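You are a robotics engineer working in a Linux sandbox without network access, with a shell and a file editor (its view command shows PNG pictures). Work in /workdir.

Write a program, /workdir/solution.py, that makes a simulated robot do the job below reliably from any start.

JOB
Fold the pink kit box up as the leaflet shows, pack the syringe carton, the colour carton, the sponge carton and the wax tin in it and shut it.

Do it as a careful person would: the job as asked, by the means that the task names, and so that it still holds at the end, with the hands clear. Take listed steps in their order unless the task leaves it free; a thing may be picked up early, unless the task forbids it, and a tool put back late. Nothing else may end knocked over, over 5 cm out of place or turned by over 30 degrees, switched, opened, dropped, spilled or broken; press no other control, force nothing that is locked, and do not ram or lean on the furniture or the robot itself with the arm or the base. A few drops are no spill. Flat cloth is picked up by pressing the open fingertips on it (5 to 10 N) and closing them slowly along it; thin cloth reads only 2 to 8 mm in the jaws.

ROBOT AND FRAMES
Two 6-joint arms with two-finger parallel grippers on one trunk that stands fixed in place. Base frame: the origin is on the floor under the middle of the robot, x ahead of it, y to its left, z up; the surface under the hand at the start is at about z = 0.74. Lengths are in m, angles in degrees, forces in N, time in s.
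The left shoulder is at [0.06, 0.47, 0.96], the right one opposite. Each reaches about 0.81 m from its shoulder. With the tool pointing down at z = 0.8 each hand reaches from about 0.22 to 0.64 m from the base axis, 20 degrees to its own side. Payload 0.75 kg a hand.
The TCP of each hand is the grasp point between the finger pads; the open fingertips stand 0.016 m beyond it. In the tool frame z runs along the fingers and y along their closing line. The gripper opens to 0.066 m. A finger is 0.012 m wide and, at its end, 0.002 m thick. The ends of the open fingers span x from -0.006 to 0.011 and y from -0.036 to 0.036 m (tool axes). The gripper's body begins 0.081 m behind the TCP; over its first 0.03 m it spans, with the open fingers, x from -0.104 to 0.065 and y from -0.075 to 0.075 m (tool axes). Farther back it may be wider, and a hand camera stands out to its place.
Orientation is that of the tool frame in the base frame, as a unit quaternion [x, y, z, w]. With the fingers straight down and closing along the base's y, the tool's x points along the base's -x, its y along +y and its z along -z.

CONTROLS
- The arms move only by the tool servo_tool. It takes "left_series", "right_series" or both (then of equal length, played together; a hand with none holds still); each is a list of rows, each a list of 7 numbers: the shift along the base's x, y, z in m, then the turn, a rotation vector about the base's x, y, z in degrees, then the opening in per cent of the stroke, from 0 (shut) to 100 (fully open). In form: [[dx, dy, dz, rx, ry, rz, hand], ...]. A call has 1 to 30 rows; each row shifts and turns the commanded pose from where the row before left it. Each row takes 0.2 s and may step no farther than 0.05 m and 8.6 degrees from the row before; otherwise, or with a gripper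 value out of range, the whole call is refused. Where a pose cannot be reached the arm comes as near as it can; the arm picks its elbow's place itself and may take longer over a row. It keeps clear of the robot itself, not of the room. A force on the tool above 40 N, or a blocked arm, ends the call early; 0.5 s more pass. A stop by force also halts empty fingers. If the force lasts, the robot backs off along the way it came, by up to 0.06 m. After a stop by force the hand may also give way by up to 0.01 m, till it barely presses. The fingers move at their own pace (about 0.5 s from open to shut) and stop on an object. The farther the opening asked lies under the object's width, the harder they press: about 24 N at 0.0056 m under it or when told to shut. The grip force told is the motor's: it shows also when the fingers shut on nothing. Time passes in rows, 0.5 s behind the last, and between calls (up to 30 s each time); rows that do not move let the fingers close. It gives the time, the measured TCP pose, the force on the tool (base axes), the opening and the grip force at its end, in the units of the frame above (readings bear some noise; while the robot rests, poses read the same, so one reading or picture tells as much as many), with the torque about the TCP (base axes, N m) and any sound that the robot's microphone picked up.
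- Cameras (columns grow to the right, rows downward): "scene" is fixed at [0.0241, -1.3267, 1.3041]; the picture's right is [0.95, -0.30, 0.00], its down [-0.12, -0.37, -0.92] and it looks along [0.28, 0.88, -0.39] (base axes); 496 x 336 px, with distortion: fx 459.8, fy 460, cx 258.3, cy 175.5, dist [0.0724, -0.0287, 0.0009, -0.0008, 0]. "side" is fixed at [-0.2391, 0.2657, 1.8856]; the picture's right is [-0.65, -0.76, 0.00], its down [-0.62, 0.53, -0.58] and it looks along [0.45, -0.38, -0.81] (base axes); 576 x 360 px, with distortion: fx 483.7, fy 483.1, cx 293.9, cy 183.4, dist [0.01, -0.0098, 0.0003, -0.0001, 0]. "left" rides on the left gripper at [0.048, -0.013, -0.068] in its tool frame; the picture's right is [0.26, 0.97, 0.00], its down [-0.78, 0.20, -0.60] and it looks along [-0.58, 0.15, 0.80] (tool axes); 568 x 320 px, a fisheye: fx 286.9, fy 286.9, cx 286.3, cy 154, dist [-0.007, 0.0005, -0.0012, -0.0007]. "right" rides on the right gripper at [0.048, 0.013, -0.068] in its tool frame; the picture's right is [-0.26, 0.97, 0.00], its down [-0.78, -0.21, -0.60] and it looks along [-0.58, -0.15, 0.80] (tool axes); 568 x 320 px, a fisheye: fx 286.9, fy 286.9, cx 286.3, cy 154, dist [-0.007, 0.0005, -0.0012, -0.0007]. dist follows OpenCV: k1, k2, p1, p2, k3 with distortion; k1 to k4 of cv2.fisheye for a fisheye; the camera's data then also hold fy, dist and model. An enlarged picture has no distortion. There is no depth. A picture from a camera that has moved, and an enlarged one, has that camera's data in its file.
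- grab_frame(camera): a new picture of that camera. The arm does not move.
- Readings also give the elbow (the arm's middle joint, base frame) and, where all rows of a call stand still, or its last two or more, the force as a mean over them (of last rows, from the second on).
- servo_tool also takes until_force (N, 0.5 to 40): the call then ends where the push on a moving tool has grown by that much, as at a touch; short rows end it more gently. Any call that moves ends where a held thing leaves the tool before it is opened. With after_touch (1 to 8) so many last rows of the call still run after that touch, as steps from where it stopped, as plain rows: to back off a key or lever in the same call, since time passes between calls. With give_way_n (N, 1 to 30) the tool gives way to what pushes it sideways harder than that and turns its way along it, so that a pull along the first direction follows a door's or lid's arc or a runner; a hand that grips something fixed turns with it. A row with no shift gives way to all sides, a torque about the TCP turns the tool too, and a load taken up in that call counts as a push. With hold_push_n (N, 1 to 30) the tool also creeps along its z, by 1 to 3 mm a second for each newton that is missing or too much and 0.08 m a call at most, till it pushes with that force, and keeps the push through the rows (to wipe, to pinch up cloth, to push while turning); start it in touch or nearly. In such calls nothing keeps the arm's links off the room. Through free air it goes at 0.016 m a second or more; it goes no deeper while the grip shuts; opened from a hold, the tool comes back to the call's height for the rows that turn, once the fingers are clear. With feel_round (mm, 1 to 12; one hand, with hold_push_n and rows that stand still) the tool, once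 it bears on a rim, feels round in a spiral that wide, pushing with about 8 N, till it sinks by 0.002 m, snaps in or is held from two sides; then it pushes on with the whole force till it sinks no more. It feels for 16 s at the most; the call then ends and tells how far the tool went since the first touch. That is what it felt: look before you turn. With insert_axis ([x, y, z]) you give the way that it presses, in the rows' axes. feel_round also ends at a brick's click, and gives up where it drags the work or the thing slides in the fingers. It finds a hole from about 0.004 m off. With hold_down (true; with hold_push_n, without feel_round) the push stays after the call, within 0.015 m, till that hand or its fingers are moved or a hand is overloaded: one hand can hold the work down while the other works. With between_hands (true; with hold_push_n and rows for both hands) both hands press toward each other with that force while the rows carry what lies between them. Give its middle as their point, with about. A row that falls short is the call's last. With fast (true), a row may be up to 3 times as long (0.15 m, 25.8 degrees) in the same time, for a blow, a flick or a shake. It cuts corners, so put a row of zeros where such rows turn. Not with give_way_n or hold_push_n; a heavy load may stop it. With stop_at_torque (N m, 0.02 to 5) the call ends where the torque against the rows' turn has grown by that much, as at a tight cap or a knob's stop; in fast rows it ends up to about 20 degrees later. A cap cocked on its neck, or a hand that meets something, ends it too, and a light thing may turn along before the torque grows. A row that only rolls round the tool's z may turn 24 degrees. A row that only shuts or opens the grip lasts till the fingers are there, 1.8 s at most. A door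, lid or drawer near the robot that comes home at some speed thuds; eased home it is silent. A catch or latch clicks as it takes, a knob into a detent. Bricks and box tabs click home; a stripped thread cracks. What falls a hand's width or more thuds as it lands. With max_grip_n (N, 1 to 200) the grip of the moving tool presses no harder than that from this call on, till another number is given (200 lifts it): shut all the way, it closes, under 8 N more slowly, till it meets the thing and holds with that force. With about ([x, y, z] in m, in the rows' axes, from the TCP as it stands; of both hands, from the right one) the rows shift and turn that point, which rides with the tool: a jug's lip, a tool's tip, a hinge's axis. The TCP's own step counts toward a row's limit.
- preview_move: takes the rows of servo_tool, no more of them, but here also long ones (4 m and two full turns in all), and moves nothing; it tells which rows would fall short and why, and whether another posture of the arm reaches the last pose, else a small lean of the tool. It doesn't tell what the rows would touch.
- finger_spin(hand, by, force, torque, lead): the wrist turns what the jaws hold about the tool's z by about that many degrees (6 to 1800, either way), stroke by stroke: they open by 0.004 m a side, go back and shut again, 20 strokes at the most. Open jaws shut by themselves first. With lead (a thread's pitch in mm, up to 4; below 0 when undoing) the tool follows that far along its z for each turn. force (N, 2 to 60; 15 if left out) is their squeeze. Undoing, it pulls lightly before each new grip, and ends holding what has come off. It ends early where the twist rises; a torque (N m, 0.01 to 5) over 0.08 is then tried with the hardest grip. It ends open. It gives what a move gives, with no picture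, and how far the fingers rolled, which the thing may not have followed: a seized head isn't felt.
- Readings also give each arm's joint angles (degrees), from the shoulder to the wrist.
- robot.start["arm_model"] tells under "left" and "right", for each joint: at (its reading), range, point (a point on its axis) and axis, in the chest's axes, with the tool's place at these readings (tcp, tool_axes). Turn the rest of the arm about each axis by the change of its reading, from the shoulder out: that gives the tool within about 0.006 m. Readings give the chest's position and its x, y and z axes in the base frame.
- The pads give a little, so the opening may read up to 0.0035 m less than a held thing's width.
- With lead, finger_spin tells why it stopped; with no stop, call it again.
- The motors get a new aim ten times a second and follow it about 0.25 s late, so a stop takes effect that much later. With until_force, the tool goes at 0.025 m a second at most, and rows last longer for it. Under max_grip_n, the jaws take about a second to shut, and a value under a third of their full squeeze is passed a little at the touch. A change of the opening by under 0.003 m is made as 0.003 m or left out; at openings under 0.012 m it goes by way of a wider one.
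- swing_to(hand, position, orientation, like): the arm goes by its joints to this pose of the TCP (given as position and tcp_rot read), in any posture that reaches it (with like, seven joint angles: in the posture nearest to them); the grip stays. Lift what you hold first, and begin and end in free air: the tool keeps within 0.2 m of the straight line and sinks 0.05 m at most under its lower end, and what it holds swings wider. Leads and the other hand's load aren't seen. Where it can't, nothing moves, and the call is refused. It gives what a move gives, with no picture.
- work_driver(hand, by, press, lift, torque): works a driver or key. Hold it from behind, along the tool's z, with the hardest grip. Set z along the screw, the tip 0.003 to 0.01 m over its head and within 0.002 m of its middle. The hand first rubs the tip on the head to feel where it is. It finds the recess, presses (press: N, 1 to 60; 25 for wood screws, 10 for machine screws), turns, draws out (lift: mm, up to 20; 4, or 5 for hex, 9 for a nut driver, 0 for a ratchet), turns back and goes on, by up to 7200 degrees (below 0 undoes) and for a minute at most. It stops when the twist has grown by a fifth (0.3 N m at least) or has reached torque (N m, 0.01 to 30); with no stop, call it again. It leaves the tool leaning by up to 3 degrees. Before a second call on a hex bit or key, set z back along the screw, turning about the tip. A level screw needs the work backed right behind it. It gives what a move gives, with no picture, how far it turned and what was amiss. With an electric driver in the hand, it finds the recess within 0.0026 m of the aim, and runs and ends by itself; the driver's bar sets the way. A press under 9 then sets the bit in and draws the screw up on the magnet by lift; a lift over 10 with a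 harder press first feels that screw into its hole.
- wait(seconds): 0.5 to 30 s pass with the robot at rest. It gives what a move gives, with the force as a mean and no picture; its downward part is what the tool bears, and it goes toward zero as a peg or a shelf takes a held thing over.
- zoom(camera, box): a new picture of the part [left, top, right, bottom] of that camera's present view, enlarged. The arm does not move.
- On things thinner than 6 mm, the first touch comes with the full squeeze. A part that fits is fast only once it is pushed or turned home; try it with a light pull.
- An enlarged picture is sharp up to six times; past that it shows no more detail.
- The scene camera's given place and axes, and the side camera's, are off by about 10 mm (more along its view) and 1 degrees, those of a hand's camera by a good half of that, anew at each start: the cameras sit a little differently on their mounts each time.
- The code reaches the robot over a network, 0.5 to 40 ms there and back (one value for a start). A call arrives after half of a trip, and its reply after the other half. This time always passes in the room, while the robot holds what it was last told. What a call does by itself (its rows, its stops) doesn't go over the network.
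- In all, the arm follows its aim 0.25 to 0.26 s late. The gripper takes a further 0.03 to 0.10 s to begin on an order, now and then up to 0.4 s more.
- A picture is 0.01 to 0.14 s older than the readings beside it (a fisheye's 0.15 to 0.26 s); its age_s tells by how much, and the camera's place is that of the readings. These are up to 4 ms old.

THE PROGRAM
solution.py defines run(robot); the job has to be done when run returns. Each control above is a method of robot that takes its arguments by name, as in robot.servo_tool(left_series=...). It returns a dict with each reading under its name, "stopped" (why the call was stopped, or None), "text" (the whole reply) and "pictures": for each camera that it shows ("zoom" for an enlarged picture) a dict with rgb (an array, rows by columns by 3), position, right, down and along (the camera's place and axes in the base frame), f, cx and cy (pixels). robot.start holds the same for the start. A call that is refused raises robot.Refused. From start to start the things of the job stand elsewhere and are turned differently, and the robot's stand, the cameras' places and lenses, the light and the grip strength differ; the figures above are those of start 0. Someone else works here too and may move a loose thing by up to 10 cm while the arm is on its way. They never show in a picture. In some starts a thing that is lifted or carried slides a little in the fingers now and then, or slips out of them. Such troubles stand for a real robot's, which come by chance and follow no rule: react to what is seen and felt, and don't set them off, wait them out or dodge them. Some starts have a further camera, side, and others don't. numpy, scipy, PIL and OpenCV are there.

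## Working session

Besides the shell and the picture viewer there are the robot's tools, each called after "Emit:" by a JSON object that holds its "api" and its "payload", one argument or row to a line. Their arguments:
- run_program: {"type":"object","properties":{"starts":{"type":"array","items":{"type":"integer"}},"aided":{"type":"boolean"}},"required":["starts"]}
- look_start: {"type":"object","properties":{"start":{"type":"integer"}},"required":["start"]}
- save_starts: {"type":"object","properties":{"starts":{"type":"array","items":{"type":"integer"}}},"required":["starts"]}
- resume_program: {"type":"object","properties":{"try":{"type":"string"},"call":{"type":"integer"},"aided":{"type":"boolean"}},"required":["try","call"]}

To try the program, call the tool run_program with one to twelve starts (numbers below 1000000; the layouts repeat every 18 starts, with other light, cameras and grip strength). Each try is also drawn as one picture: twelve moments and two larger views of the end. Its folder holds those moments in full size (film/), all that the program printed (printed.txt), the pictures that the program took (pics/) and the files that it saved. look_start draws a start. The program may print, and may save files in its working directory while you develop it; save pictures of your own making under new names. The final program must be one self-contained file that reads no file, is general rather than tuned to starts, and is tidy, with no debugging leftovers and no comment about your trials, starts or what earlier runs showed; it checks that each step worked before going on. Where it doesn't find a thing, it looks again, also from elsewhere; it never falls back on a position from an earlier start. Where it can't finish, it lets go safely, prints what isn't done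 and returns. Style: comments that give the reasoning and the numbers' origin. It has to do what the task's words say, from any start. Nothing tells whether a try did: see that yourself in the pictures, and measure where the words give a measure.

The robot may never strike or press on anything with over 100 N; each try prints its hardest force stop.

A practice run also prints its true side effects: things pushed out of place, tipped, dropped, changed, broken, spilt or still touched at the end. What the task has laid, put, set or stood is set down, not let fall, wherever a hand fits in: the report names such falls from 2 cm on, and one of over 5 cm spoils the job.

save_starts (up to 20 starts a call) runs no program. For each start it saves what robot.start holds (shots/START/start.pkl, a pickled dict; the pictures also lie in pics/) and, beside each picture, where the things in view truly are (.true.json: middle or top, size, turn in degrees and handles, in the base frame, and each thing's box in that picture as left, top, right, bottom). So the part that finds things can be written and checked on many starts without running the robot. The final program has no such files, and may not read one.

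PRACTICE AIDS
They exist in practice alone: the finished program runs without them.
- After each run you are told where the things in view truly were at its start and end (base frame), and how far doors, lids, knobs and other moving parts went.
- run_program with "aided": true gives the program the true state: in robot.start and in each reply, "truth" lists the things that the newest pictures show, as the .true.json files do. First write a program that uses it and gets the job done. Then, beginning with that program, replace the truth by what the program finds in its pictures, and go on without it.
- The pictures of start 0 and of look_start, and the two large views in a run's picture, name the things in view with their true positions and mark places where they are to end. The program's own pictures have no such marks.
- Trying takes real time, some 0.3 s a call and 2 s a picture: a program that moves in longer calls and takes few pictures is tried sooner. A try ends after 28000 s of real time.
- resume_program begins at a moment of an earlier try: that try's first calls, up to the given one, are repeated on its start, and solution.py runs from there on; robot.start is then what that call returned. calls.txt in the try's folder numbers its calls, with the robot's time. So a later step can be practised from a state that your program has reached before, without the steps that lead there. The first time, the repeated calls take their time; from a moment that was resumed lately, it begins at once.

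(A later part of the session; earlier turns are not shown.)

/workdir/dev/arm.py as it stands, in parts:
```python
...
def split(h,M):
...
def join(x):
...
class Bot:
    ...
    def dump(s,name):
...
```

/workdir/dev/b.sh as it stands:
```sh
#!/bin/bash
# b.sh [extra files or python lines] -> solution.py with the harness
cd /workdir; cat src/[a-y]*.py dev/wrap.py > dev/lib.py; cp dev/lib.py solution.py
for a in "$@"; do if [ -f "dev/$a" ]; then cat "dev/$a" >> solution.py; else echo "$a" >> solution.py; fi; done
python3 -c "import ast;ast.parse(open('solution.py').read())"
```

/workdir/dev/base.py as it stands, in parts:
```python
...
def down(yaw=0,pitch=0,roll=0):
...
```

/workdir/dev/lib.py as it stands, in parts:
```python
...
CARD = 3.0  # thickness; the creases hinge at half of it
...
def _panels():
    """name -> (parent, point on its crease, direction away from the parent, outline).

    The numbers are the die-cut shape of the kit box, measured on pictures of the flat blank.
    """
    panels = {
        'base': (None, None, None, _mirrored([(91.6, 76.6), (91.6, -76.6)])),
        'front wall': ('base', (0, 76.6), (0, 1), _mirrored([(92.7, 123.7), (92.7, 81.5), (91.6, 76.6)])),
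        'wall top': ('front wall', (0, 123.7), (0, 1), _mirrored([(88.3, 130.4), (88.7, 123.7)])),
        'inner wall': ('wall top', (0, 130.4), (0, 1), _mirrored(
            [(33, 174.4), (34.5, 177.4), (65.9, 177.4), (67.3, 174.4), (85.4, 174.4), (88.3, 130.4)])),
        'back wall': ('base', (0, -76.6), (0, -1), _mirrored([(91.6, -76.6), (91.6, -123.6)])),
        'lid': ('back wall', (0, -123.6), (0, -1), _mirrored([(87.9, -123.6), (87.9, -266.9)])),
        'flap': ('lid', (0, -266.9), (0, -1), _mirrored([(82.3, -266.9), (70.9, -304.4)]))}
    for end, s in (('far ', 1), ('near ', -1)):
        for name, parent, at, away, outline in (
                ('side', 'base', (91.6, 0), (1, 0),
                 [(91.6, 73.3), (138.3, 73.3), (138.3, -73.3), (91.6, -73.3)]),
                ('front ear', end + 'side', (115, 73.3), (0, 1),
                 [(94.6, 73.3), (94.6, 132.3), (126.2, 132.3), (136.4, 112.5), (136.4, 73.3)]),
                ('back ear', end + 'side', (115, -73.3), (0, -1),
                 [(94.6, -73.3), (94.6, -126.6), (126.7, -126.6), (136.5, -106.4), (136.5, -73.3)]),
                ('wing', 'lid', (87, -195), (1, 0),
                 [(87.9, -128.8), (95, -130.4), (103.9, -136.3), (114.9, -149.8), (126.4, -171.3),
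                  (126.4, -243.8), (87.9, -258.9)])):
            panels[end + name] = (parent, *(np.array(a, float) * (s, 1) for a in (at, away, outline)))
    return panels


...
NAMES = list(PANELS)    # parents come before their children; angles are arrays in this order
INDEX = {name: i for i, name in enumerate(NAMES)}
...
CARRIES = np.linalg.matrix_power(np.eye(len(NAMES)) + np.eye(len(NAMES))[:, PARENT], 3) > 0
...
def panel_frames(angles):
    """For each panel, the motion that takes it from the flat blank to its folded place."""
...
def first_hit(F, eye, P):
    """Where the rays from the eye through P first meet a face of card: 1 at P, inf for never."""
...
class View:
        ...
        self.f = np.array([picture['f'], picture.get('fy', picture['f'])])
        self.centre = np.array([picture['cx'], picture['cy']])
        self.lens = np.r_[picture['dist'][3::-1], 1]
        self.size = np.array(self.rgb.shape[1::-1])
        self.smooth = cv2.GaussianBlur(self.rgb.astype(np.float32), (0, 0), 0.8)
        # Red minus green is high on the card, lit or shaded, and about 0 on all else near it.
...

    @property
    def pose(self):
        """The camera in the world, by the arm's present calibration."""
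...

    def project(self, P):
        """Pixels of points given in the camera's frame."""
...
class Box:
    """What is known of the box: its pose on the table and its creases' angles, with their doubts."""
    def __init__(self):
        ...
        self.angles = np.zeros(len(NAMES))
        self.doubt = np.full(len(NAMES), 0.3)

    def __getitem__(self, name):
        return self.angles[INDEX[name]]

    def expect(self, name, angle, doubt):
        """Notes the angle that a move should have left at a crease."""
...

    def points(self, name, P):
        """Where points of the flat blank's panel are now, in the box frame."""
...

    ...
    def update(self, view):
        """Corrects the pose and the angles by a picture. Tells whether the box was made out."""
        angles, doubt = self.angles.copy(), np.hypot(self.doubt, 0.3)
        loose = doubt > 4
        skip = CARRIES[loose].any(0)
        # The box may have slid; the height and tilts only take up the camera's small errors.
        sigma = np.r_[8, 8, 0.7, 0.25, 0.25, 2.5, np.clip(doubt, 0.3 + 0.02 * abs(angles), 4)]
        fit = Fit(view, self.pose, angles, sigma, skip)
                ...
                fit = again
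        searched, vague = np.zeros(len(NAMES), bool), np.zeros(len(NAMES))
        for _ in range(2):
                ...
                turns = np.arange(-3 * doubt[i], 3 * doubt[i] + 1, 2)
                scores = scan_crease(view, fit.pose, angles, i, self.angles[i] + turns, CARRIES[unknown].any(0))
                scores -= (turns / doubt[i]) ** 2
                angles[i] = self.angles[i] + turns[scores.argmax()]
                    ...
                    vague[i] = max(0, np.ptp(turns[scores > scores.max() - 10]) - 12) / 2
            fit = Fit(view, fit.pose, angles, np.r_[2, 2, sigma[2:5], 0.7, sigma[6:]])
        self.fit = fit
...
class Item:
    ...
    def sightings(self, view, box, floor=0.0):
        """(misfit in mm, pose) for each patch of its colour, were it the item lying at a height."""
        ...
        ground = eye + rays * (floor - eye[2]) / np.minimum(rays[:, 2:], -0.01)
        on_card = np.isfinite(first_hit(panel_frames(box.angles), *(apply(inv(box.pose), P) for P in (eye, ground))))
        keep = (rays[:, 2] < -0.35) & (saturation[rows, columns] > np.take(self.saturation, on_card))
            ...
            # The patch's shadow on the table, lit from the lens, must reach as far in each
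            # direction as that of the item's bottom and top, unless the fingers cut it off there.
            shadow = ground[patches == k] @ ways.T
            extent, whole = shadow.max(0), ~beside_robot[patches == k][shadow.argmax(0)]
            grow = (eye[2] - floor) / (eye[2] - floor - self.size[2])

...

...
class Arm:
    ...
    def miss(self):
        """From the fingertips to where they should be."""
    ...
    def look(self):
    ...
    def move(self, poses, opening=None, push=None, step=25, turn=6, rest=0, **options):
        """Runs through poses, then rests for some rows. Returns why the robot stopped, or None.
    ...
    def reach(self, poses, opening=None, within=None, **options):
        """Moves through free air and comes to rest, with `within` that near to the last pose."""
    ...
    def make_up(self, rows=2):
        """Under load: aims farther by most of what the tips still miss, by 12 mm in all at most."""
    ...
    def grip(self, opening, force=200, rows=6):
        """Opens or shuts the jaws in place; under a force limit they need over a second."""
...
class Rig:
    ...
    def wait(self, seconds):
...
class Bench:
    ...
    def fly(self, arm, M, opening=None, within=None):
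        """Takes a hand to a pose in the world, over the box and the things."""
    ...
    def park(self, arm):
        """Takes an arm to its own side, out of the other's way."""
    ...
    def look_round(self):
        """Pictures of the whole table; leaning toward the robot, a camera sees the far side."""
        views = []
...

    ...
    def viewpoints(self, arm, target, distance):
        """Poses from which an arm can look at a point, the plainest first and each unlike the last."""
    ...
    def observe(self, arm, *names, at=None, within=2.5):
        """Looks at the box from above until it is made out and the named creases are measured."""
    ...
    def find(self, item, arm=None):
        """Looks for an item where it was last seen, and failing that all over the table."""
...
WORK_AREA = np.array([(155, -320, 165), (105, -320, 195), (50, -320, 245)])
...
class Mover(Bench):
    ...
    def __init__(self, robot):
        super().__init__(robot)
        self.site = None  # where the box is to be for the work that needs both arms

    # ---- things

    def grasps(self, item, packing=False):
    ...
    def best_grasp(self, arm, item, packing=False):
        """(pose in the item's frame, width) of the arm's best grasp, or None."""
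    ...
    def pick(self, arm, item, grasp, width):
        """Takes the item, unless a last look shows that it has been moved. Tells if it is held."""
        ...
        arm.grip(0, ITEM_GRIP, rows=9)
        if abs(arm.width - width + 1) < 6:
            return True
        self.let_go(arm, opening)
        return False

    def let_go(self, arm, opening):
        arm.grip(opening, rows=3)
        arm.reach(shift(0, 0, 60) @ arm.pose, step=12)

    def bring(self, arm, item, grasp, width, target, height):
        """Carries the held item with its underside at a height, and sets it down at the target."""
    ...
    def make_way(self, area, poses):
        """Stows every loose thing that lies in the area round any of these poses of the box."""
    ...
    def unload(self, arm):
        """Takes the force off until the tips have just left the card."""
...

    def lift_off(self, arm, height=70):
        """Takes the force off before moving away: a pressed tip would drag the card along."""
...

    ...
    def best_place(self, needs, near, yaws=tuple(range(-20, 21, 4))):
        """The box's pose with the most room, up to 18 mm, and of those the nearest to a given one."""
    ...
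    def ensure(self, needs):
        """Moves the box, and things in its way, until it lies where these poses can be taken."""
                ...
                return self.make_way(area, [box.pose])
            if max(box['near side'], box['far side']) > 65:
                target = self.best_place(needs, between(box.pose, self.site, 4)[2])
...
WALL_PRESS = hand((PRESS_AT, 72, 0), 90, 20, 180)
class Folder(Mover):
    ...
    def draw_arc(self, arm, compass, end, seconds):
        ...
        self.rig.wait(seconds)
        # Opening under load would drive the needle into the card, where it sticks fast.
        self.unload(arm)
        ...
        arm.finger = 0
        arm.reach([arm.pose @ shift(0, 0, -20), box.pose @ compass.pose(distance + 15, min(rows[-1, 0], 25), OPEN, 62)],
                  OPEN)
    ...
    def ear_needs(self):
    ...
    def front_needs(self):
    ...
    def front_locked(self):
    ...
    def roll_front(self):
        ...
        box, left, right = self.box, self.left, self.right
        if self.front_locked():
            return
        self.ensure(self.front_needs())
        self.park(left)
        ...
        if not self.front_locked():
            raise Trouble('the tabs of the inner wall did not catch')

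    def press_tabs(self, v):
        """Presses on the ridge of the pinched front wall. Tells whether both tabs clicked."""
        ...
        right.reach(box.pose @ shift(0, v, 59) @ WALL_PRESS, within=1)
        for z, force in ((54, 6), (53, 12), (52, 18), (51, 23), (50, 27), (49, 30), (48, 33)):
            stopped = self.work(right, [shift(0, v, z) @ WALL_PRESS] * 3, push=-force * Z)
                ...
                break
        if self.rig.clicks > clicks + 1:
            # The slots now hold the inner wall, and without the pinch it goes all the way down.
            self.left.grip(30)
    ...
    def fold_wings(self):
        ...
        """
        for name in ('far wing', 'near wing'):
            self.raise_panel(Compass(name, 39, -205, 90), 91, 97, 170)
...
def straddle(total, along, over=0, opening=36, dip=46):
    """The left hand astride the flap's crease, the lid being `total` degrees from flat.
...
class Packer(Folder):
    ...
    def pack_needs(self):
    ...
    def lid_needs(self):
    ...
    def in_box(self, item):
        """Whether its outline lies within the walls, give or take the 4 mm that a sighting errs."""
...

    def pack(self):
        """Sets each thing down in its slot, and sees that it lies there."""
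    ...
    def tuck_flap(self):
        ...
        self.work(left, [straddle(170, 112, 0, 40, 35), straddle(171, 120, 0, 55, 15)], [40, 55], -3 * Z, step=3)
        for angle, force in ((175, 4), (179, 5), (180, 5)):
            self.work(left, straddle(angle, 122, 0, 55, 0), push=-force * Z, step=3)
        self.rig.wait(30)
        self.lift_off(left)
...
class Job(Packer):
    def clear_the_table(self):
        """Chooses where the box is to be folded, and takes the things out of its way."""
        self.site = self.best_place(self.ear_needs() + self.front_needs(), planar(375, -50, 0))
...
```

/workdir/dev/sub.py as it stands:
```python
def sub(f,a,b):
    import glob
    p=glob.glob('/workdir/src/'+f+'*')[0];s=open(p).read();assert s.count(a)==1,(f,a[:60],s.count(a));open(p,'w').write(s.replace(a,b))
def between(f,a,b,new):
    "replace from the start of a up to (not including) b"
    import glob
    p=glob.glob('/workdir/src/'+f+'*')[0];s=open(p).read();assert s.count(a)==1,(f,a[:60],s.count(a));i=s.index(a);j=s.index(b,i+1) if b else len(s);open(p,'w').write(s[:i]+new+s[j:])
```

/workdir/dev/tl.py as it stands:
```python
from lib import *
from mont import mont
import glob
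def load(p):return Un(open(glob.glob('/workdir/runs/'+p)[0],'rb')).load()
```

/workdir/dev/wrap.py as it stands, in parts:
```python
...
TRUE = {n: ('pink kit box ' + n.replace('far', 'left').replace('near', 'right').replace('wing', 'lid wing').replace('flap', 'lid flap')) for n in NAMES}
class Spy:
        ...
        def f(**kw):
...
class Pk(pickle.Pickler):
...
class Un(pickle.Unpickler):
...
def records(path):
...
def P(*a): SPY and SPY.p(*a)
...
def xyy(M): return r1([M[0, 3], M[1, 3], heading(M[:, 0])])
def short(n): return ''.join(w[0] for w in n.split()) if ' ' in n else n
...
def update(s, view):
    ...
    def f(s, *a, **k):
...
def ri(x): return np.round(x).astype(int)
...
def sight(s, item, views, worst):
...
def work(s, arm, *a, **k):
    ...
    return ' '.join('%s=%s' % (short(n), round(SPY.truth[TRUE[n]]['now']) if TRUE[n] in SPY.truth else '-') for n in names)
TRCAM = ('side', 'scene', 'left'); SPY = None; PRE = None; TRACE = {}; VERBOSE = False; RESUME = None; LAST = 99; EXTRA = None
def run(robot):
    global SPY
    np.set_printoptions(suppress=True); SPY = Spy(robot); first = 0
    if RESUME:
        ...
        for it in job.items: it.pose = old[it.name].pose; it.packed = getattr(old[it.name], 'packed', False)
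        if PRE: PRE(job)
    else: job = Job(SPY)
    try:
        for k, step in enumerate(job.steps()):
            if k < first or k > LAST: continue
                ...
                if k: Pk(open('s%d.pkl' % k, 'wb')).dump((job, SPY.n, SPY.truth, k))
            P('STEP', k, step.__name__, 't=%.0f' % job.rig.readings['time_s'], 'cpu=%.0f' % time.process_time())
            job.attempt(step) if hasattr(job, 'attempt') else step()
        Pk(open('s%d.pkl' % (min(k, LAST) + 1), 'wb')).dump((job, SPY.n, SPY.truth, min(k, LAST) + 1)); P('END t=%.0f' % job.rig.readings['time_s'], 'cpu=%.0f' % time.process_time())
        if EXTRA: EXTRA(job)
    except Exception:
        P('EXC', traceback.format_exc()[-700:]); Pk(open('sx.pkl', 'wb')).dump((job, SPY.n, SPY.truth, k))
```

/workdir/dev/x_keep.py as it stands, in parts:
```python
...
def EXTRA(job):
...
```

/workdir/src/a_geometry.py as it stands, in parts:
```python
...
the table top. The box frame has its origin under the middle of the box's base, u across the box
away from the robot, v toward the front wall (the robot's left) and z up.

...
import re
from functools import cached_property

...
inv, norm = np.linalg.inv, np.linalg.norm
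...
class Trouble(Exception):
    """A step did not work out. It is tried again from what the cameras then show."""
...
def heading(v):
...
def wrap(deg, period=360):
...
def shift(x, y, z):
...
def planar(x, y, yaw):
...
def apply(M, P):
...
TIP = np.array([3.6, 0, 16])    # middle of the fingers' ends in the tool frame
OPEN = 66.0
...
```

```bash
cd /workdir/dev; sed -n 1,40p ../src/a_geometry.py; cat > /tmp/e.py <<'E'
from sub import *
# --- locked panels
sub('c_',"""        self.doubt = np.full(len(NAMES), 0.3)

""","""        self.doubt = np.full(len(NAMES), 0.3)
        self.locked = np.zeros(len(NAMES), bool)

""")
sub('c_',"""    def points(self, name, P):""","""    def lock_front(self):
        \"\"\"With the tabs in their slots, the front holds itself, its ears and the sides square.\"\"\"
        self.locked = CARRIES[INDEX['front wall']] | [n.endswith(('side', 'front ear')) for n in NAMES]
        self.angles[self.locked] = 90

    def points(self, name, P):""")
sub('c_',"""        angles, doubt = self.angles.copy(), np.hypot(self.doubt, 0.3)
        loose = doubt > 4
        skip = CARRIES[loose].any(0)
""","""        angles, doubt = self.angles.copy(), np.where(self.locked, 0, np.hypot(self.doubt, 0.3))
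        loose = doubt > 4
        buried = self.locked & ['ear' in name for name in NAMES]
        skip = CARRIES[loose].any(0) | buried
""")
sub('c_',"np.clip(doubt, 0.3 + 0.02 * abs(angles), 4)]","np.clip(doubt, 0.3 + 0.02 * abs(angles) * ~self.locked, 4)]")
sub('c_',"searched, vague = np.zeros(len(NAMES), bool), np.zeros(len(NAMES))","searched, vague = self.locked.copy(), np.zeros(len(NAMES))")
sub('c_',"""self.angles[i] + turns, CARRIES[unknown].any(0))""","""self.angles[i] + turns,
                                     CARRIES[unknown].any(0) | buried)""")
sub('c_',"np.r_[2, 2, sigma[2:5], 0.7, sigma[6:]])","np.r_[2, 2, sigma[2:5], 0.7, sigma[6:]], buried)")
sub('h_',"""            raise Trouble('the tabs of the inner wall did not catch')
""","""            raise Trouble('the tabs of the inner wall did not catch')
        box.lock_front()
""")
sub('h_',"""        if self.front_locked():
            return
""","""        if self.front_locked():
            return box.lock_front()
""")
# --- things behind walls
sub('d_',"""            extent, whole = shadow.max(0), ~beside_robot[patches == k][shadow.argmax(0)]
""","""            extent, outermost = shadow.max(0), shadow.argmax(0)
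            beyond = np.c_[ground[patches == k][outermost] + 6 * ways, np.full(len(ways), floor)]
            behind_wall = first_hit(card, *(apply(inv(box.pose), P) for P in (eye, beyond))) < 1 - 25 / eye[2]
            whole = ~beside_robot[patches == k][outermost] & ~behind_wall
""")
sub('d_',"unless the fingers cut it off there.","unless fingers or a wall hide it there.")
sub('d_',"""        on_card = np.isfinite(first_hit(panel_frames(box.angles), *(""","""        card = panel_frames(box.angles)
        on_card = np.isfinite(first_hit(card, *(""")
# --- release
between('h_',"        # Opening under load would drive","        arm.reach([arm.pose @ shift(0, 0, -20), box.pose","        self.release(arm)\n")
sub('g_',"""    def lift_off(self, arm, height=70):""","""    def release(self, arm):
        \"\"\"Opens the jaws about the fingertip that bears the load. Opened under load, they would
        drive that tip into the card, where it sticks fast.
        \"\"\"
        self.unload(arm)
        was, clear = arm.width, shift(0, 0, 3) @ arm.goal
        arm.move([clear] * 2)
        widths = np.linspace(was, OPEN, int((OPEN - was) / 5) + 2)[1:]
        arm.move([clear @ shift(0, -arm.finger * (w - was) / 2, 0) for w in widths], widths, max_grip_n=200)
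        arm.finger = 0

    def lift_off(self, arm, height=70):""")
sub('g_',"""needs both arms

""","""needs both arms
        self.carried = None  # the arguments of bring() that would put the held item back

""")
sub('g_',"""        if abs(arm.width - width + 1) < 6:
            return True
""","""        if abs(arm.width - width + 1) < 6:
            self.carried = (arm, item, grasp, width, item.pose)
            return True
""")
sub('g_',"""        arm.grip(opening, rows=3)
        arm.reach(shift(0, 0, 60) @ arm.pose, step=12)""","""        arm.grip(opening, rows=3)
        self.carried = None
        arm.reach(shift(0, 0, 60) @ arm.pose, step=12)""")
# --- tabs
between('h_',"        for z, force in ((54, 6)","        if self.rig.clicks > clicks + 1:\n            # The slots","""        for z, force in ((54, 6), (53, 12), (52, 18), (51, 23), (50, 26), (49, 29), (48, 31), (48, 33)):
            stopped = self.work(right, [shift(0, v, z) @ WALL_PRESS] * 3, push=-force * Z)
            if force > 20 and not stopped and self.rig.clicks == clicks:
                self.rig.wait(10)  # the creases creep, which saves force: the robot stops at 40 N
            slid_off = apply(right.pose, TIP)[2] < 44
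            if stopped or slid_off or self.rig.clicks > clicks + 1:
                break
""")
# --- pack
between('i_',"    def pack(self):","    @property\n    def lid_total","""    def inspect_box(self, items):
        \"\"\"Looks into the box from two sides, and notes which of these items lie in it.\"\"\"
        unseen = list(items)
        for _, M in zip(range(3), self.viewpoints(self.left, self.box.pose[:3, 3], 280)):
            self.fly(self.left, M, OPEN)
            view = self.left.look()
            self.box.update(view)
            unseen = [item for item in unseen if not self.sight(item, [view], 5)]
            if not unseen:
                break
        for item in items:
            if item in unseen:
                self.find(item)
            item.packed = self.in_box(item)

    def pack(self):
        \"\"\"Sets each thing down in its slot, and sees that it lies there.\"\"\"
        box, left = self.box, self.left
        for _ in range(12):
            item = next((item for item in self.items if not item.packed), None)
            if item is None:
                return
            self.ensure(self.pack_needs() + self.lid_needs())
            self.park(self.right)
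            self.observe(left)
            self.find(item)
            grasp = self.best_grasp(left, item, True)
            if grasp and self.pick(left, item, *grasp):
                u, v, yaw = item.slot
                target = shift(0, 0, CARD) @ planar(u, v, yaw + 90 - heading(grasp[0][:, 1]))
                self.bring(left, item, *grasp, box.pose @ target, box.top + 8)
                self.inspect_box([thing for thing in self.items if thing.packed or thing is item])
        raise Trouble('the %s is not in the box' % item.name)

""")
sub('i_',"""        for angle, force in ((175, 4), (179, 5), (180, 5)):
            self.work(left, straddle(angle, 122, 0, 55, 0), push=-force * Z, step=3)
""","""        for angle in (175, 178, 180):
            self.work(left, straddle(angle, 122, 0, 55, 0), push=-Z, step=3)
        for _ in range(3):
            if left.miss[2] < -1:
                left.make_up(3)
""")
E
PYTHONPATH=.:$PYTHONPATH python3 /tmp/e.py
cat > ../src/j_job.py <<'E'
# ----------------------------------------------------------------------------------------- the job

# A picture with nothing to fit in it can also end in a numerical error; that is a failed step too.
FAILURES = (Trouble, ValueError, IndexError)


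class Job(Packer):
    """The steps in their order, each tried again from a fresh look if it fails."""

    def clear_the_table(self):
        """Chooses where the box is to be folded, and takes the things out of its way."""
        self.site = self.best_place(self.ear_needs() + self.front_needs(), planar(375, -50, 0))
        self.make_way(WORK_AREA, between(self.box.pose, self.site, 5))

    def steps(self):
        """(step, what it achieves, the creases that it may leave anywhere if it fails)."""
        front = ('front wall', 'inner wall')
        return [(self.survey, 'finding the box and the things', ()),
                (self.clear_the_table, 'making room for the box', ()),
                (self.fold_sides, 'folding the sides up', ('near side', 'far side')),
                (self.fold_ears, 'turning the ears in', [name for name in NAMES if 'ear' in name.split()]),
                (self.raise_front, 'raising the front wall', front),
                (self.roll_front, 'locking the front wall', front),
                (self.fold_wings, 'folding the wings and the flap', ('near wing', 'far wing', 'flap')),
                (self.pack, 'packing the things', ()),
                (self.shut_lid, 'shutting the lid', ('back wall', 'lid', 'flap'))]

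    def withdraw(self):
        """Puts a held thing back, and takes the hands off the box: last the one that holds it down."""
        if self.carried:
            with suppress(Trouble):
                self.bring(*self.carried, self.box.top + 8)
        for arm in sorted(self.rig.arms, key=lambda arm: arm.load[2], reverse=True):
            if apply(arm.pose, TIP)[2] < self.box.top + 25 or arm.load.any():
                with suppress(Trouble):
                    self.release(arm)
                    arm.reach(arm.pose @ shift(0, 0, -45), step=12)
            with suppress(Trouble):
                self.park(arm)
        self.carried = None

    def take_stock(self, creases):
        """Measures the box anew, these creases from scratch."""
        self.box.doubt = np.maximum(self.box.doubt, 3.5)
        for name in creases:
            self.box.expect(name, self.box[name], 25)
        arm = self.left if 'front wall' in creases or self.box.pose[1, 3] > 0 else self.right
        for name in creases or ['base']:
            self.observe(arm, name, within=5)
        self.park(arm)

    def attempt(self, step, creases):
        """Tells whether the step was done within four tries."""
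        for tried in range(4):
            try:
                if tried and self.table:
                    self.take_stock(creases)
                step()
                return True
            except FAILURES as failure:
                print('%s: %s' % (step.__name__.replace('_', ' '), failure))
                self.withdraw()
        return False


def run(robot):
    job = Job(robot)
    steps = job.steps()
    while steps and job.attempt(steps[0][0], steps[0][2]):
        del steps[0]
    job.withdraw()
    print('Not done: %s.' % ', '.join(what for _, what, _ in steps) if steps else 'The box is packed and shut.')
E
python3 - <<'E'
import re
s=open('/workdir/src/a_geometry.py').read()
s=s.replace("from functools import","from contextlib import suppress\nfrom functools import")
open('/workdir/src/a_geometry.py','w').write(s)
s=open('/workdir/dev/wrap.py').read()
s=s.replace("for k, step in enumerate(job.steps()):","for k, (step, _, creases) in enumerate(job.steps()):")
s=s.replace("            job.attempt(step) if hasattr(job, 'attempt') else step()\n","            if not RECOVER: step()\n            elif not job.attempt(step, creases): raise Trouble('GAVE UP')\n")
s=s.replace("        if PRE: PRE(job)\n","        job.box.__dict__.setdefault('locked', np.zeros(len(NAMES), bool)); job.__dict__.setdefault('carried', None)\n        if PRE: PRE(job)\n")
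s=s.replace("        if EXTRA: EXTRA(job)\n","        if EXTRA: EXTRA(job)\n        if LAST > 8: job.withdraw(); P('FINAL', *['%s=%.0f' % (short(n), SPY.truth[TRUE[n]]['now']) for n in NAMES[1:] if TRUE[n] in SPY.truth])\n")
s=s.replace("TRCAM = (","""_withdraw = Job.withdraw
def withdraw(s):
    if sys.exc_info()[1] is not None:
        tb = traceback.extract_tb(sys.exc_info()[2]); P('TROUBLE', repr(sys.exc_info()[1])[:150], '<'.join(f.name for f in tb[::-1] if f.name not in ('f', 'work'))[:120])
        Pk(open('t%d.pkl' % SPY.n, 'wb')).dump((s, SPY.n, SPY.truth, STEP))
    return _withdraw(s)
Job.withdraw = withdraw
RECOVER = True; STEP = 0
TRCAM = (""")
s=s.replace("    global SPY\n","    global SPY, STEP\n").replace("            P('STEP', k,","            STEP = k; P('STEP', k,")
open('/workdir/dev/wrap.py','w').write(s)
E
./b.sh; cat > /tmp/t.py <<'E'
from tl import *
job=load('069_start4/s8.pkl')[0]
for r in records('/workdir/runs/069_start4/data.pkl'):
    if r[0]=='sight' and (755<=r[1]<=785 or r[1] in (812,836,861)):
        _,n,view,name,pose,angles,T=r
        b=Box();b.pose,b.angles=pose,angles
        print(n,[(it.name[:3],[(float(round(m,1)),ri(xyy(M)).tolist()) for m,M in it.sightings(view,b) if m<9]) for it in job.items])
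E
PYTHONPATH=.:$PYTHONPATH python3 /tmp/t.py
```

```text
"""Folds the pink kit box as its leaflet shows, packs the four things in it and shuts it.

Lengths are in mm, angles in degrees, forces in N. The world frame is the base frame with z = 0 on
the table top. The box frame has its origin under the middle of the box's base, u across the box
away from the robot, v toward the front wall (the robot's left) and z up.

The arms are read several degrees wrong, so the program first calibrates them on the flat blank,
whose outline is known, and from then on follows the box and every crease with the hand cameras.
"""
import itertools
import re
from functools import cached_property

import cv2
import numpy as np
from scipy.ndimage import map_coordinates
from scipy.optimize import least_squares
from scipy.spatial.transform import Rotation

X, Y, Z = np.eye(3)
inv, norm = np.linalg.inv, np.linalg.norm
TABLE = 740.0  # height of the table top in the base frame, from the task


class Trouble(Exception):
    """A step did not work out. It is tried again from what the cameras then show."""


# ---------------------------------------------------------------------------------------- geometry

def unit(deg):
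    return np.stack([np.cos(np.radians(deg)), np.sin(np.radians(deg))], -1)


def heading(v):
    return np.degrees(np.arctan2(v[..., 1], v[..., 0]))


def wrap(deg, period=360):
    return (deg + period / 2) % period - period / 2
757 [('syr', [(2.8, [352, -19, -1])]), ('col', [(1.2, [322, 270, 86])]), ('spo', []), ('wax', [(1.3, [577, 135, 32])])]
759 [('syr', [(6.5, [364, -20, -2])]), ('col', [(8.0, [248, -179, 86])]), ('spo', []), ('wax', [(0.4, [576, 135, 60])])]
759 [('syr', [(6.5, [364, -20, -2])]), ('col', [(8.0, [248, -179, 86])]), ('spo', []), ('wax', [(0.4, [576, 135, 60])])]
761 [('syr', [(2.9, [351, -20, 0])]), ('col', [(1.4, [322, 269, 86])]), ('spo', []), ('wax', [(1.7, [576, 134, 59])])]
763 [('syr', [(8.6, [370, -21, -2])]), ('col', []), ('spo', []), ('wax', [(1.7, [576, 135, 120])])]
763 [('syr', [(8.6, [370, -21, -2])]), ('col', []), ('spo', []), ('wax', [(1.7, [576, 135, 120])])]
784 [('syr', [(1.1, [352, -19, -1])]), ('col', [(1.3, [322, 270, 86])]), ('spo', []), ('wax', [(1.2, [576, 135, 28])])]
812 [('syr', [(3.0, [354, -21, 0])]), ('col', [(1.5, [349, 50, 91])]), ('spo', [(6.6, [563, 249, 49])]), ('wax', [(0.5, [576, 134, 32])])]
836 [('syr', [(6.0, [350, -21, 180])]), ('col', [(1.0, [351, 49, 90])]), ('spo', [(1.2, [403, 39, 91])]), ('wax', [(0.4, [577, 135, 61])])]
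861 [('syr', [(4.5, [355, -20, 1])]), ('col', [(7.1, [336, 52, 167])]), ('spo', [(1.6, [405, 39, 90])]), ('wax', [(1.9, [300, 45, 152])])]
```

```bash
cd /workdir/dev; cat > /tmp/t.py <<'E'
from tl import *
job=load('069_start4/s8.pkl')[0]
ims=[]
for r in records('/workdir/runs/069_start4/data.pkl'):
    if r[0]=='sight' and r[1] in (757,759,836,861) and len(ims)<4 and (not ims or r[1]!=last):
        _,n,view,name,pose,angles,T=r; last=n
        b=Box();b.pose,b.angles=pose,angles
        im=view.rgb[...,::-1].copy()
        hue, sat, val = cv2.split(cv2.cvtColor(view.smooth * view.arm.balance / 255, cv2.COLOR_RGB2HSV))
        m2=im.copy()
        for it in job.items[:2]:
            m=(abs(wrap(hue - it.hue[0])) < it.hue[1]) & (sat > it.saturation[1]) & (val > 0.14) & ~view.blind
            m2[m]=(0,255,0) if it is job.items[0] else (255,255,0)
        c=view.project(apply(inv(view.pose),pose[:3,3])).astype(int)
        x0=int(np.clip(c[0]-110,0,348));y0=int(np.clip(c[1]-100,0,120))
        ims.append(np.vstack([cv2.resize(a[y0:y0+200,x0:x0+220],None,fx=1.5,fy=1.5) for a in (im,m2)]))
cv2.imwrite('/workdir/v/m.png',np.hstack(ims))
E
PYTHONPATH=.:$PYTHONPATH python3 /tmp/t.py
```

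```text
(no output)
```

View /workdir/v/m.png

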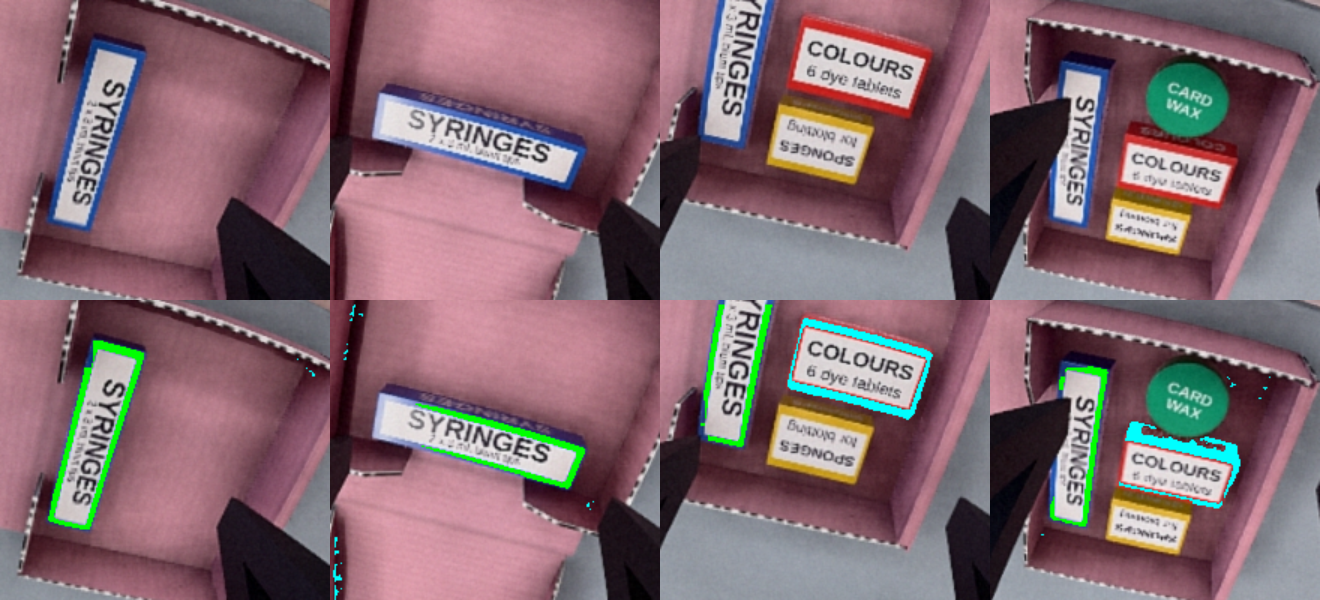

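```bash
cd /workdir/dev; cat > /tmp/e.py <<'E'
from sub import *
sub('i_',"""            unseen = [item for item in unseen if not self.sight(item, [view], 5)]""","""            # Pink reflections spoil the colours in there, so the outlines fit less well.
            unseen = [item for item in unseen if not self.sight(item, [view], 7)]""")
E
PYTHONPATH=.:$PYTHONPATH python3 /tmp/e.py; ./b.sh
```

```text
(no output)
```

Emit:
{"api": "run_program", "payload": {
  "starts": [1,2,3,5],
  "aided": true
}}

```text
start 1: the program ran to its end; ended at 2352 s after 886 calls; force stops 3, the hardest at 50 N; side effects: none; picture: runs/073_start1/film.png
truly, at the start (base frame, m): pink kit box middle [0.383, -0.199, 0.741], turned -178.0 degrees; syringe carton middle [0.306, 0.266, 0.749], turned 0.0 degrees; pink kit box inside top [0.383, -0.201, 0.743], turned -178.0 degrees; colour carton middle [0.409, 0.08, 0.749], turned 114.0 degrees; sponge carton middle [0.525, 0.162, 0.749], turned -103.0 degrees; wax tin middle [0.258, 0.032, 0.749], turned -32.0 degrees; pink kit box right front ear middle [0.265, -0.1, 0.741], turned to -0.0 degrees (shut 90.0, open 0.0); pink kit box inner wall middle [0.378, -0.045, 0.741], turned to 0.0 degrees (shut 90.0, open 0.0); pink kit box right side middle [0.268, -0.202, 0.741], turned to 0.0 degrees (shut 90.0, open 0.0); pink kit box front wall middle [0.38, -0.099, 0.741], turned to -0.0 degrees (shut 90.0, open 0.0); pink kit box wall top middle [0.379, -0.072, 0.741], turned to -0.0 degrees (shut 90.0, open 0.0); pink kit box left front ear middle [0.495, -0.093, 0.741], turned to -0.0 degrees (shut 90.0, open 0.0); pink kit box right back ear middle [0.271, -0.302, 0.741], turned to 0.0 degrees (shut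 90.0, open 0.0); pink kit box back wall middle [0.386, -0.299, 0.741], turned to -0.0 degrees (shut 90.0, open 0.0); pink kit box left side middle [0.498, -0.195, 0.741], turned to 0.0 degrees (shut 90.0, open 0.0); pink kit box right lid wing middle [0.284, -0.4, 0.741], turned to 0.0 degrees (shut 90.0, open 0.0)
truly, at the end (base frame, m): pink kit box middle [0.381, -0.016, 0.742], turned 177.0 degrees; syringe carton middle [0.306, 0.266, 0.749], turned 0.0 degrees; pink kit box inside top [0.381, -0.018, 0.743], turned 177.0 degrees; colour carton middle [0.555, 0.248, 0.749], turned -1.0 degrees; sponge carton middle [0.552, 0.331, 0.749], turned 179.0 degrees; wax tin middle [0.436, 0.26, 0.749], turned -48.0 degrees; pink kit box lid flap middle [0.367, -0.301, 0.742], turned to 0.0 degrees (shut 90.0, open 0.0); pink kit box right lid wing middle [0.266, -0.209, 0.742], turned to 0.3 degrees (shut 90.0, open 0.0); pink kit box lid middle [0.371, -0.211, 0.741], turned to 0.1 degrees (shut 90.0, open 0.0); pink kit box wall top middle [0.384, 0.057, 0.789], turned to 88.7 degrees (shut 90.0, open 0.0); pink kit box right front ear middle [0.322, 0.06, 0.765], turned to 89.6 degrees (shut 90.0, open 0.0); pink kit box left lid wing middle [0.476, -0.219, 0.742], turned to 0.2 degrees (shut 90.0, open 0.0); pink kit box front wall middle [0.384, 0.061, 0.765], turned to 89.4 degrees (shut 90.0, open 0.0); pink kit box inner wall middle [0.384, 0.054, 0.766], turned to 90.4 degrees (shut 90.0, open 0.0); pink kit box right back ear middle [0.313, -0.085, 0.765], turned to 91.3 degrees (shut 90.0, open 0.0); pink kit box back wall middle [0.376, -0.116, 0.742], turned to -0.1 degrees (shut 90.0, open 0.0)
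truly, parts that move: pink kit box right front ear turns from 90 (shut) to 0 (open) degrees: -0 at the start, -33.9 to 154.6 on the way, 89.6 at the end; pink kit box inner wall turns from 90 (shut) to 0 (open) degrees: 0 at the start, 0 to 138.4 on the way, 90.4 at the end; pink kit box right side turns from 90 (shut) to 0 (open) degrees: 0 at the start, 0 to 149.3 on the way, 90.7 at the end; pink kit box front wall turns from 90 (shut) to 0 (open) degrees: -0 at the start, -0.1 to 90.7 on the way, 89.4 at the end; pink kit box wall top turns from 90 (shut) to 0 (open) degrees: -0 at the start, -0 to 93.6 on the way, 88.7 at the end; pink kit box left front ear turns from 90 (shut) to 0 (open) degrees: -0 at the start, -27.8 to 145.7 on the way, 89.6 at the end; pink kit box right back ear turns from 90 (shut) to 0 (open) degrees: 0 at the start, -34.2 to 153 on the way, 91.3 at the end; pink kit box back wall turns from 90 (shut) to 0 (open) degrees: -0 at the start, -0.9 to 0.5 on the way, -0.1 at the end
roll front: the right arm was stopped: it fell short
roll front: the left arm was stopped: stopped in row 3 (left hand): the force on the tool passed its limit at 50 N (the readings are from after the stop); the commanded pose is now the measured one
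roll front: the right arm was stopped: it fell short
roll front: the right arm was stopped: it fell short

start 2: the program ran to its end; ended at 325 s after 175 calls; force stops 0; side effects: none; picture: runs/073_start2/film.png
truly, at the start (base frame, m): pink kit box middle [0.343, -0.167, 0.741], turned -150.0 degrees; syringe carton middle [0.519, 0.047, 0.749], turned -4.0 degrees; pink kit box inside top [0.343, -0.168, 0.743], turned -150.0 degrees; colour carton middle [0.516, 0.186, 0.749], turned -10.0 degrees; sponge carton middle [0.302, 0.185, 0.749], turned 41.0 degrees; wax tin middle [0.332, 0.087, 0.749], turned 174.0 degrees; pink kit box front wall middle [0.292, -0.08, 0.741], turned to -0.0 degrees (shut 90.0, open 0.0); pink kit box wall top middle [0.278, -0.057, 0.741], turned to -0.0 degrees (shut 90.0, open 0.0); pink kit box left front ear middle [0.39, -0.02, 0.741], turned to -0.0 degrees (shut 90.0, open 0.0); pink kit box inner wall middle [0.265, -0.034, 0.741], turned to 0.0 degrees (shut 90.0, open 0.0); pink kit box left side middle [0.442, -0.108, 0.741], turned to 0.0 degrees (shut 90.0, open 0.0); pink kit box right front ear middle [0.191, -0.137, 0.741], turned to -0.0 degrees (shut 90.0, open 0.0); pink kit box right side middle [0.243, -0.225, 0.741], turned to 0.0 degrees (shut 90.0, open 0.0); pink kit box back wall middle [0.393, -0.253, 0.741], turned to -0.0 degrees (shut 90.0, open 0.0); pink kit box left back ear middle [0.492, -0.195, 0.741], turned to 0.0 degrees (shut 90.0, open 0.0); pink kit box right back ear middle [0.294, -0.311, 0.741], turned to 0.0 degrees (shut 90.0, open 0.0)
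truly, at the end (base frame, m): pink kit box middle [0.343, -0.167, 0.741], turned -150.0 degrees; syringe carton middle [0.519, 0.047, 0.749], turned -4.0 degrees; pink kit box inside top [0.343, -0.168, 0.743], turned -150.0 degrees; colour carton middle [0.516, 0.186, 0.749], turned -10.0 degrees; sponge carton middle [0.302, 0.185, 0.749], turned 41.0 degrees; wax tin middle [0.332, 0.087, 0.749], turned 174.0 degrees; pink kit box right lid wing middle [0.352, -0.391, 0.741], turned to 0.0 degrees (shut 90.0, open 0.0); pink kit box right back ear middle [0.294, -0.311, 0.741], turned to 0.0 degrees (shut 90.0, open 0.0); pink kit box lid middle [0.441, -0.335, 0.741], turned to 0.0 degrees (shut 90.0, open 0.0); pink kit box back wall middle [0.393, -0.253, 0.741], turned to -0.0 degrees (shut 90.0, open 0.0); pink kit box right side middle [0.243, -0.225, 0.741], turned to 0.0 degrees (shut 90.0, open 0.0); pink kit box lid flap middle [0.487, -0.413, 0.741], turned to 0.0 degrees (shut 90.0, open 0.0); pink kit box left lid wing middle [0.533, -0.285, 0.741], turned to 0.0 degrees (shut 90.0, open 0.0); pink kit box left back ear middle [0.492, -0.195, 0.741], turned to 0.0 degrees (shut 90.0, open 0.0); pink kit box right front ear middle [0.191, -0.137, 0.741], turned to -0.0 degrees (shut 90.0, open 0.0); pink kit box front wall middle [0.292, -0.08, 0.741], turned to -0.0 degrees (shut 90.0, open 0.0)
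truly, parts that move: pink kit box front wall turns from 90 (shut) to 0 (open) degrees: -0 at the start, -0 to -0 on the way, -0 at the end; pink kit box wall top turns from 90 (shut) to 0 (open) degrees: -0 at the start, -0 to -0 on the way, -0 at the end; pink kit box left front ear turns from 90 (shut) to 0 (open) degrees: -0 at the start, -0 to -0 on the way, -0 at the end; pink kit box inner wall turns from 90 (shut) to 0 (open) degrees: 0 at the start, 0 to 0 on the way, 0 at the end; pink kit box left side turns from 90 (shut) to 0 (open) degrees: 0 at the start, 0 to 0 on the way, 0 at the end; pink kit box right front ear turns from 90 (shut) to 0 (open) degrees: -0 at the start, -0 to -0 on the way, -0 at the end; pink kit box right side turns from 90 (shut) to 0 (open) degrees: 0 at the start, 0 to 0 on the way, 0 at the end; pink kit box back wall turns from 90 (shut) to 0 (open) degrees: -0 at the start, -0 to -0 on the way, -0 at the end
survey: the left arm was stopped: it fell short
survey: the left arm was stopped: it fell short
survey: the left arm was stopped: it fell short
survey: the left arm was stopped: it fell short

start 3: the program ran to its end; ended at 2692 s after 1050 calls; force stops 0; side effects: none; picture: runs/073_start3/film.png
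truly, at the start (base frame, m): pink kit box middle [0.436, -0.136, 0.741], turned 171.0 degrees; syringe carton middle [0.522, 0.236, 0.749], turned -140.0 degrees; pink kit box inside top [0.436, -0.138, 0.743], turned 171.0 degrees; colour carton middle [0.411, 0.23, 0.749], turned 2.0 degrees; sponge carton middle [0.37, 0.134, 0.749], turned 133.0 degrees; wax tin middle [0.267, 0.235, 0.749], turned 0.0 degrees; pink kit box right front ear middle [0.338, -0.018, 0.741], turned to -0.0 degrees (shut 90.0, open 0.0); pink kit box right side middle [0.323, -0.119, 0.741], turned to 0.0 degrees (shut 90.0, open 0.0); pink kit box front wall middle [0.452, -0.037, 0.741], turned to -0.0 degrees (shut 90.0, open 0.0); pink kit box wall top middle [0.456, -0.011, 0.741], turned to -0.0 degrees (shut 90.0, open 0.0); pink kit box inner wall middle [0.46, 0.015, 0.741], turned to 0.0 degrees (shut 90.0, open 0.0); pink kit box right back ear middle [0.307, -0.217, 0.741], turned to 0.0 degrees (shut 90.0, open 0.0); pink kit box back wall middle [0.421, -0.235, 0.741], turned to -0.0 degrees (shut 90.0, open 0.0); pink kit box left front ear middle [0.566, -0.053, 0.741], turned to -0.0 degrees (shut 90.0, open 0.0); pink kit box left side middle [0.55, -0.154, 0.741], turned to 0.0 degrees (shut 90.0, open 0.0); pink kit box right lid wing middle [0.302, -0.316, 0.741], turned to 0.0 degrees (shut 90.0, open 0.0)
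truly, at the end (base frame, m): pink kit box middle [0.344, 0.031, 0.741], turned -180.0 degrees; syringe carton middle [0.345, -0.021, 0.752], turned 0.0 degrees; pink kit box inside top [0.344, 0.029, 0.743], turned -180.0 degrees; colour carton middle [0.343, 0.047, 0.752], turned -90.0 degrees; sponge carton middle [0.392, 0.041, 0.752], turned 90.0 degrees; wax tin middle [0.267, 0.235, 0.749], turned 0.0 degrees; pink kit box lid flap middle [0.344, -0.245, 0.758], turned to 61.8 degrees (shut 90.0, open 0.0); pink kit box wall top middle [0.344, 0.104, 0.789], turned to 89.0 degrees (shut 90.0, open 0.0); pink kit box right lid wing middle [0.258, -0.168, 0.759], turned to 94.0 degrees (shut 90.0, open 0.0); pink kit box right front ear middle [0.282, 0.104, 0.765], turned to 89.6 degrees (shut 90.0, open 0.0); pink kit box front wall middle [0.344, 0.108, 0.765], turned to 89.4 degrees (shut 90.0, open 0.0); pink kit box inner wall middle [0.344, 0.1, 0.766], turned to 90.1 degrees (shut 90.0, open 0.0); pink kit box lid middle [0.344, -0.165, 0.741], turned to 0.0 degrees (shut 90.0, open 0.0); pink kit box left front ear middle [0.406, 0.104, 0.765], turned to 89.6 degrees (shut 90.0, open 0.0); pink kit box left lid wing middle [0.429, -0.167, 0.759], turned to 96.3 degrees (shut 90.0, open 0.0); pink kit box right side middle [0.252, 0.03, 0.765], turned to 90.6 degrees (shut 90.0, open 0.0)
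truly, parts that move: pink kit box right front ear turns from 90 (shut) to 0 (open) degrees: -0 at the start, -27.8 to 153.4 on the way, 89.6 at the end; pink kit box right side turns from 90 (shut) to 0 (open) degrees: 0 at the start, 0 to 148.1 on the way, 90.6 at the end; pink kit box front wall turns from 90 (shut) to 0 (open) degrees: -0 at the start, -0.1 to 90.9 on the way, 89.4 at the end; pink kit box wall top turns from 90 (shut) to 0 (open) degrees: -0 at the start, -0.3 to 90.7 on the way, 89 at the end; pink kit box inner wall turns from 90 (shut) to 0 (open) degrees: 0 at the start, 0 to 139.5 on the way, 90.1 at the end; pink kit box right back ear turns from 90 (shut) to 0 (open) degrees: 0 at the start, -28 to 152.4 on the way, 90.6 at the end; pink kit box back wall turns from 90 (shut) to 0 (open) degrees: -0 at the start, -0.9 to 0.8 on the way, -0 at the end; pink kit box left front ear turns from 90 (shut) to 0 (open) degrees: -0 at the start, -27.8 to 146.6 on the way, 89.6 at the end
pack: the colour carton was not found
pack: the sponge carton could not be put out of the way
pack: the sponge carton could not be put out of the way
pack: the sponge carton could not be put out of the way

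start 5: the program ran to its end; ended at 316 s after 150 calls; force stops 0; side effects: none; picture: runs/073_start5/film.png
truly, at the start (base frame, m): pink kit box middle [0.352, -0.11, 0.741], turned 172.0 degrees; syringe carton middle [0.505, 0.079, 0.749], turned -15.0 degrees; pink kit box inside top [0.351, -0.112, 0.743], turned 172.0 degrees; colour carton middle [0.57, 0.313, 0.749], turned 44.0 degrees; sponge carton middle [0.475, 0.195, 0.749], turned 152.0 degrees; wax tin middle [0.378, 0.189, 0.749], turned 168.0 degrees; pink kit box back wall middle [0.337, -0.21, 0.741], turned to -0.0 degrees (shut 90.0, open 0.0); pink kit box right side middle [0.238, -0.093, 0.741], turned to 0.0 degrees (shut 90.0, open 0.0); pink kit box front wall middle [0.366, -0.011, 0.741], turned to -0.0 degrees (shut 90.0, open 0.0); pink kit box left side middle [0.465, -0.127, 0.741], turned to 0.0 degrees (shut 90.0, open 0.0); pink kit box right back ear middle [0.223, -0.192, 0.741], turned to 0.0 degrees (shut 90.0, open 0.0); pink kit box wall top middle [0.37, 0.015, 0.741], turned to -0.0 degrees (shut 90.0, open 0.0); pink kit box right front ear middle [0.253, 0.008, 0.741], turned to -0.0 degrees (shut 90.0, open 0.0); pink kit box left back ear middle [0.451, -0.226, 0.741], turned to 0.0 degrees (shut 90.0, open 0.0); pink kit box inner wall middle [0.374, 0.042, 0.741], turned to 0.0 degrees (shut 90.0, open 0.0); pink kit box left front ear middle [0.48, -0.026, 0.741], turned to -0.0 degrees (shut 90.0, open 0.0)
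truly, at the end (base frame, m): pink kit box middle [0.352, -0.11, 0.741], turned 172.0 degrees; syringe carton middle [0.586, 0.159, 0.749], turned -61.0 degrees; pink kit box inside top [0.351, -0.112, 0.743], turned 172.0 degrees; colour carton middle [0.57, 0.313, 0.749], turned 44.0 degrees; sponge carton middle [0.478, 0.219, 0.749], turned 0.0 degrees; wax tin middle [0.381, 0.266, 0.749], turned 137.0 degrees; pink kit box left front ear middle [0.48, -0.026, 0.741], turned to -0.0 degrees (shut 90.0, open 0.0); pink kit box lid flap middle [0.31, -0.393, 0.741], turned to 0.0 degrees (shut 90.0, open 0.0); pink kit box inner wall middle [0.374, 0.042, 0.741], turned to 0.0 degrees (shut 90.0, open 0.0); pink kit box lid middle [0.323, -0.304, 0.741], turned to 0.0 degrees (shut 90.0, open 0.0); pink kit box wall top middle [0.37, 0.015, 0.741], turned to -0.0 degrees (shut 90.0, open 0.0); pink kit box right lid wing middle [0.219, -0.291, 0.741], turned to 0.0 degrees (shut 90.0, open 0.0); pink kit box front wall middle [0.366, -0.011, 0.741], turned to -0.0 degrees (shut 90.0, open 0.0); pink kit box left lid wing middle [0.426, -0.322, 0.741], turned to 0.0 degrees (shut 90.0, open 0.0); pink kit box back wall middle [0.337, -0.21, 0.741], turned to -0.0 degrees (shut 90.0, open 0.0); box leaflet middle [0.747, -0.091, 0.873], turned -94.0 degrees
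truly, parts that move: pink kit box back wall turns from 90 (shut) to 0 (open) degrees: -0 at the start, -0 to -0 on the way, -0 at the end; pink kit box right side turns from 90 (shut) to 0 (open) degrees: 0 at the start, 0 to 0 on the way, 0 at the end; pink kit box front wall turns from 90 (shut) to 0 (open) degrees: -0 at the start, -0 to -0 on the way, -0 at the end; pink kit box left side turns from 90 (shut) to 0 (open) degrees: 0 at the start, 0 to 0 on the way, 0 at the end; pink kit box right back ear turns from 90 (shut) to 0 (open) degrees: 0 at the start, 0 to 0 on the way, 0 at the end; pink kit box wall top turns from 90 (shut) to 0 (open) degrees: -0 at the start, -0 to -0 on the way, -0 at the end; pink kit box right front ear turns from 90 (shut) to 0 (open) degrees: -0 at the start, -0 to -0 on the way, -0 at the end; pink kit box left back ear turns from 90 (shut) to 0 (open) degrees: 0 at the start, 0 to 0 on the way, 0 at the end
fold sides: the left arm does not reach its goal
fold sides: the left arm does not reach its goal
fold sides: the left arm does not reach its goal
fold sides: the left arm does not reach its goal
```

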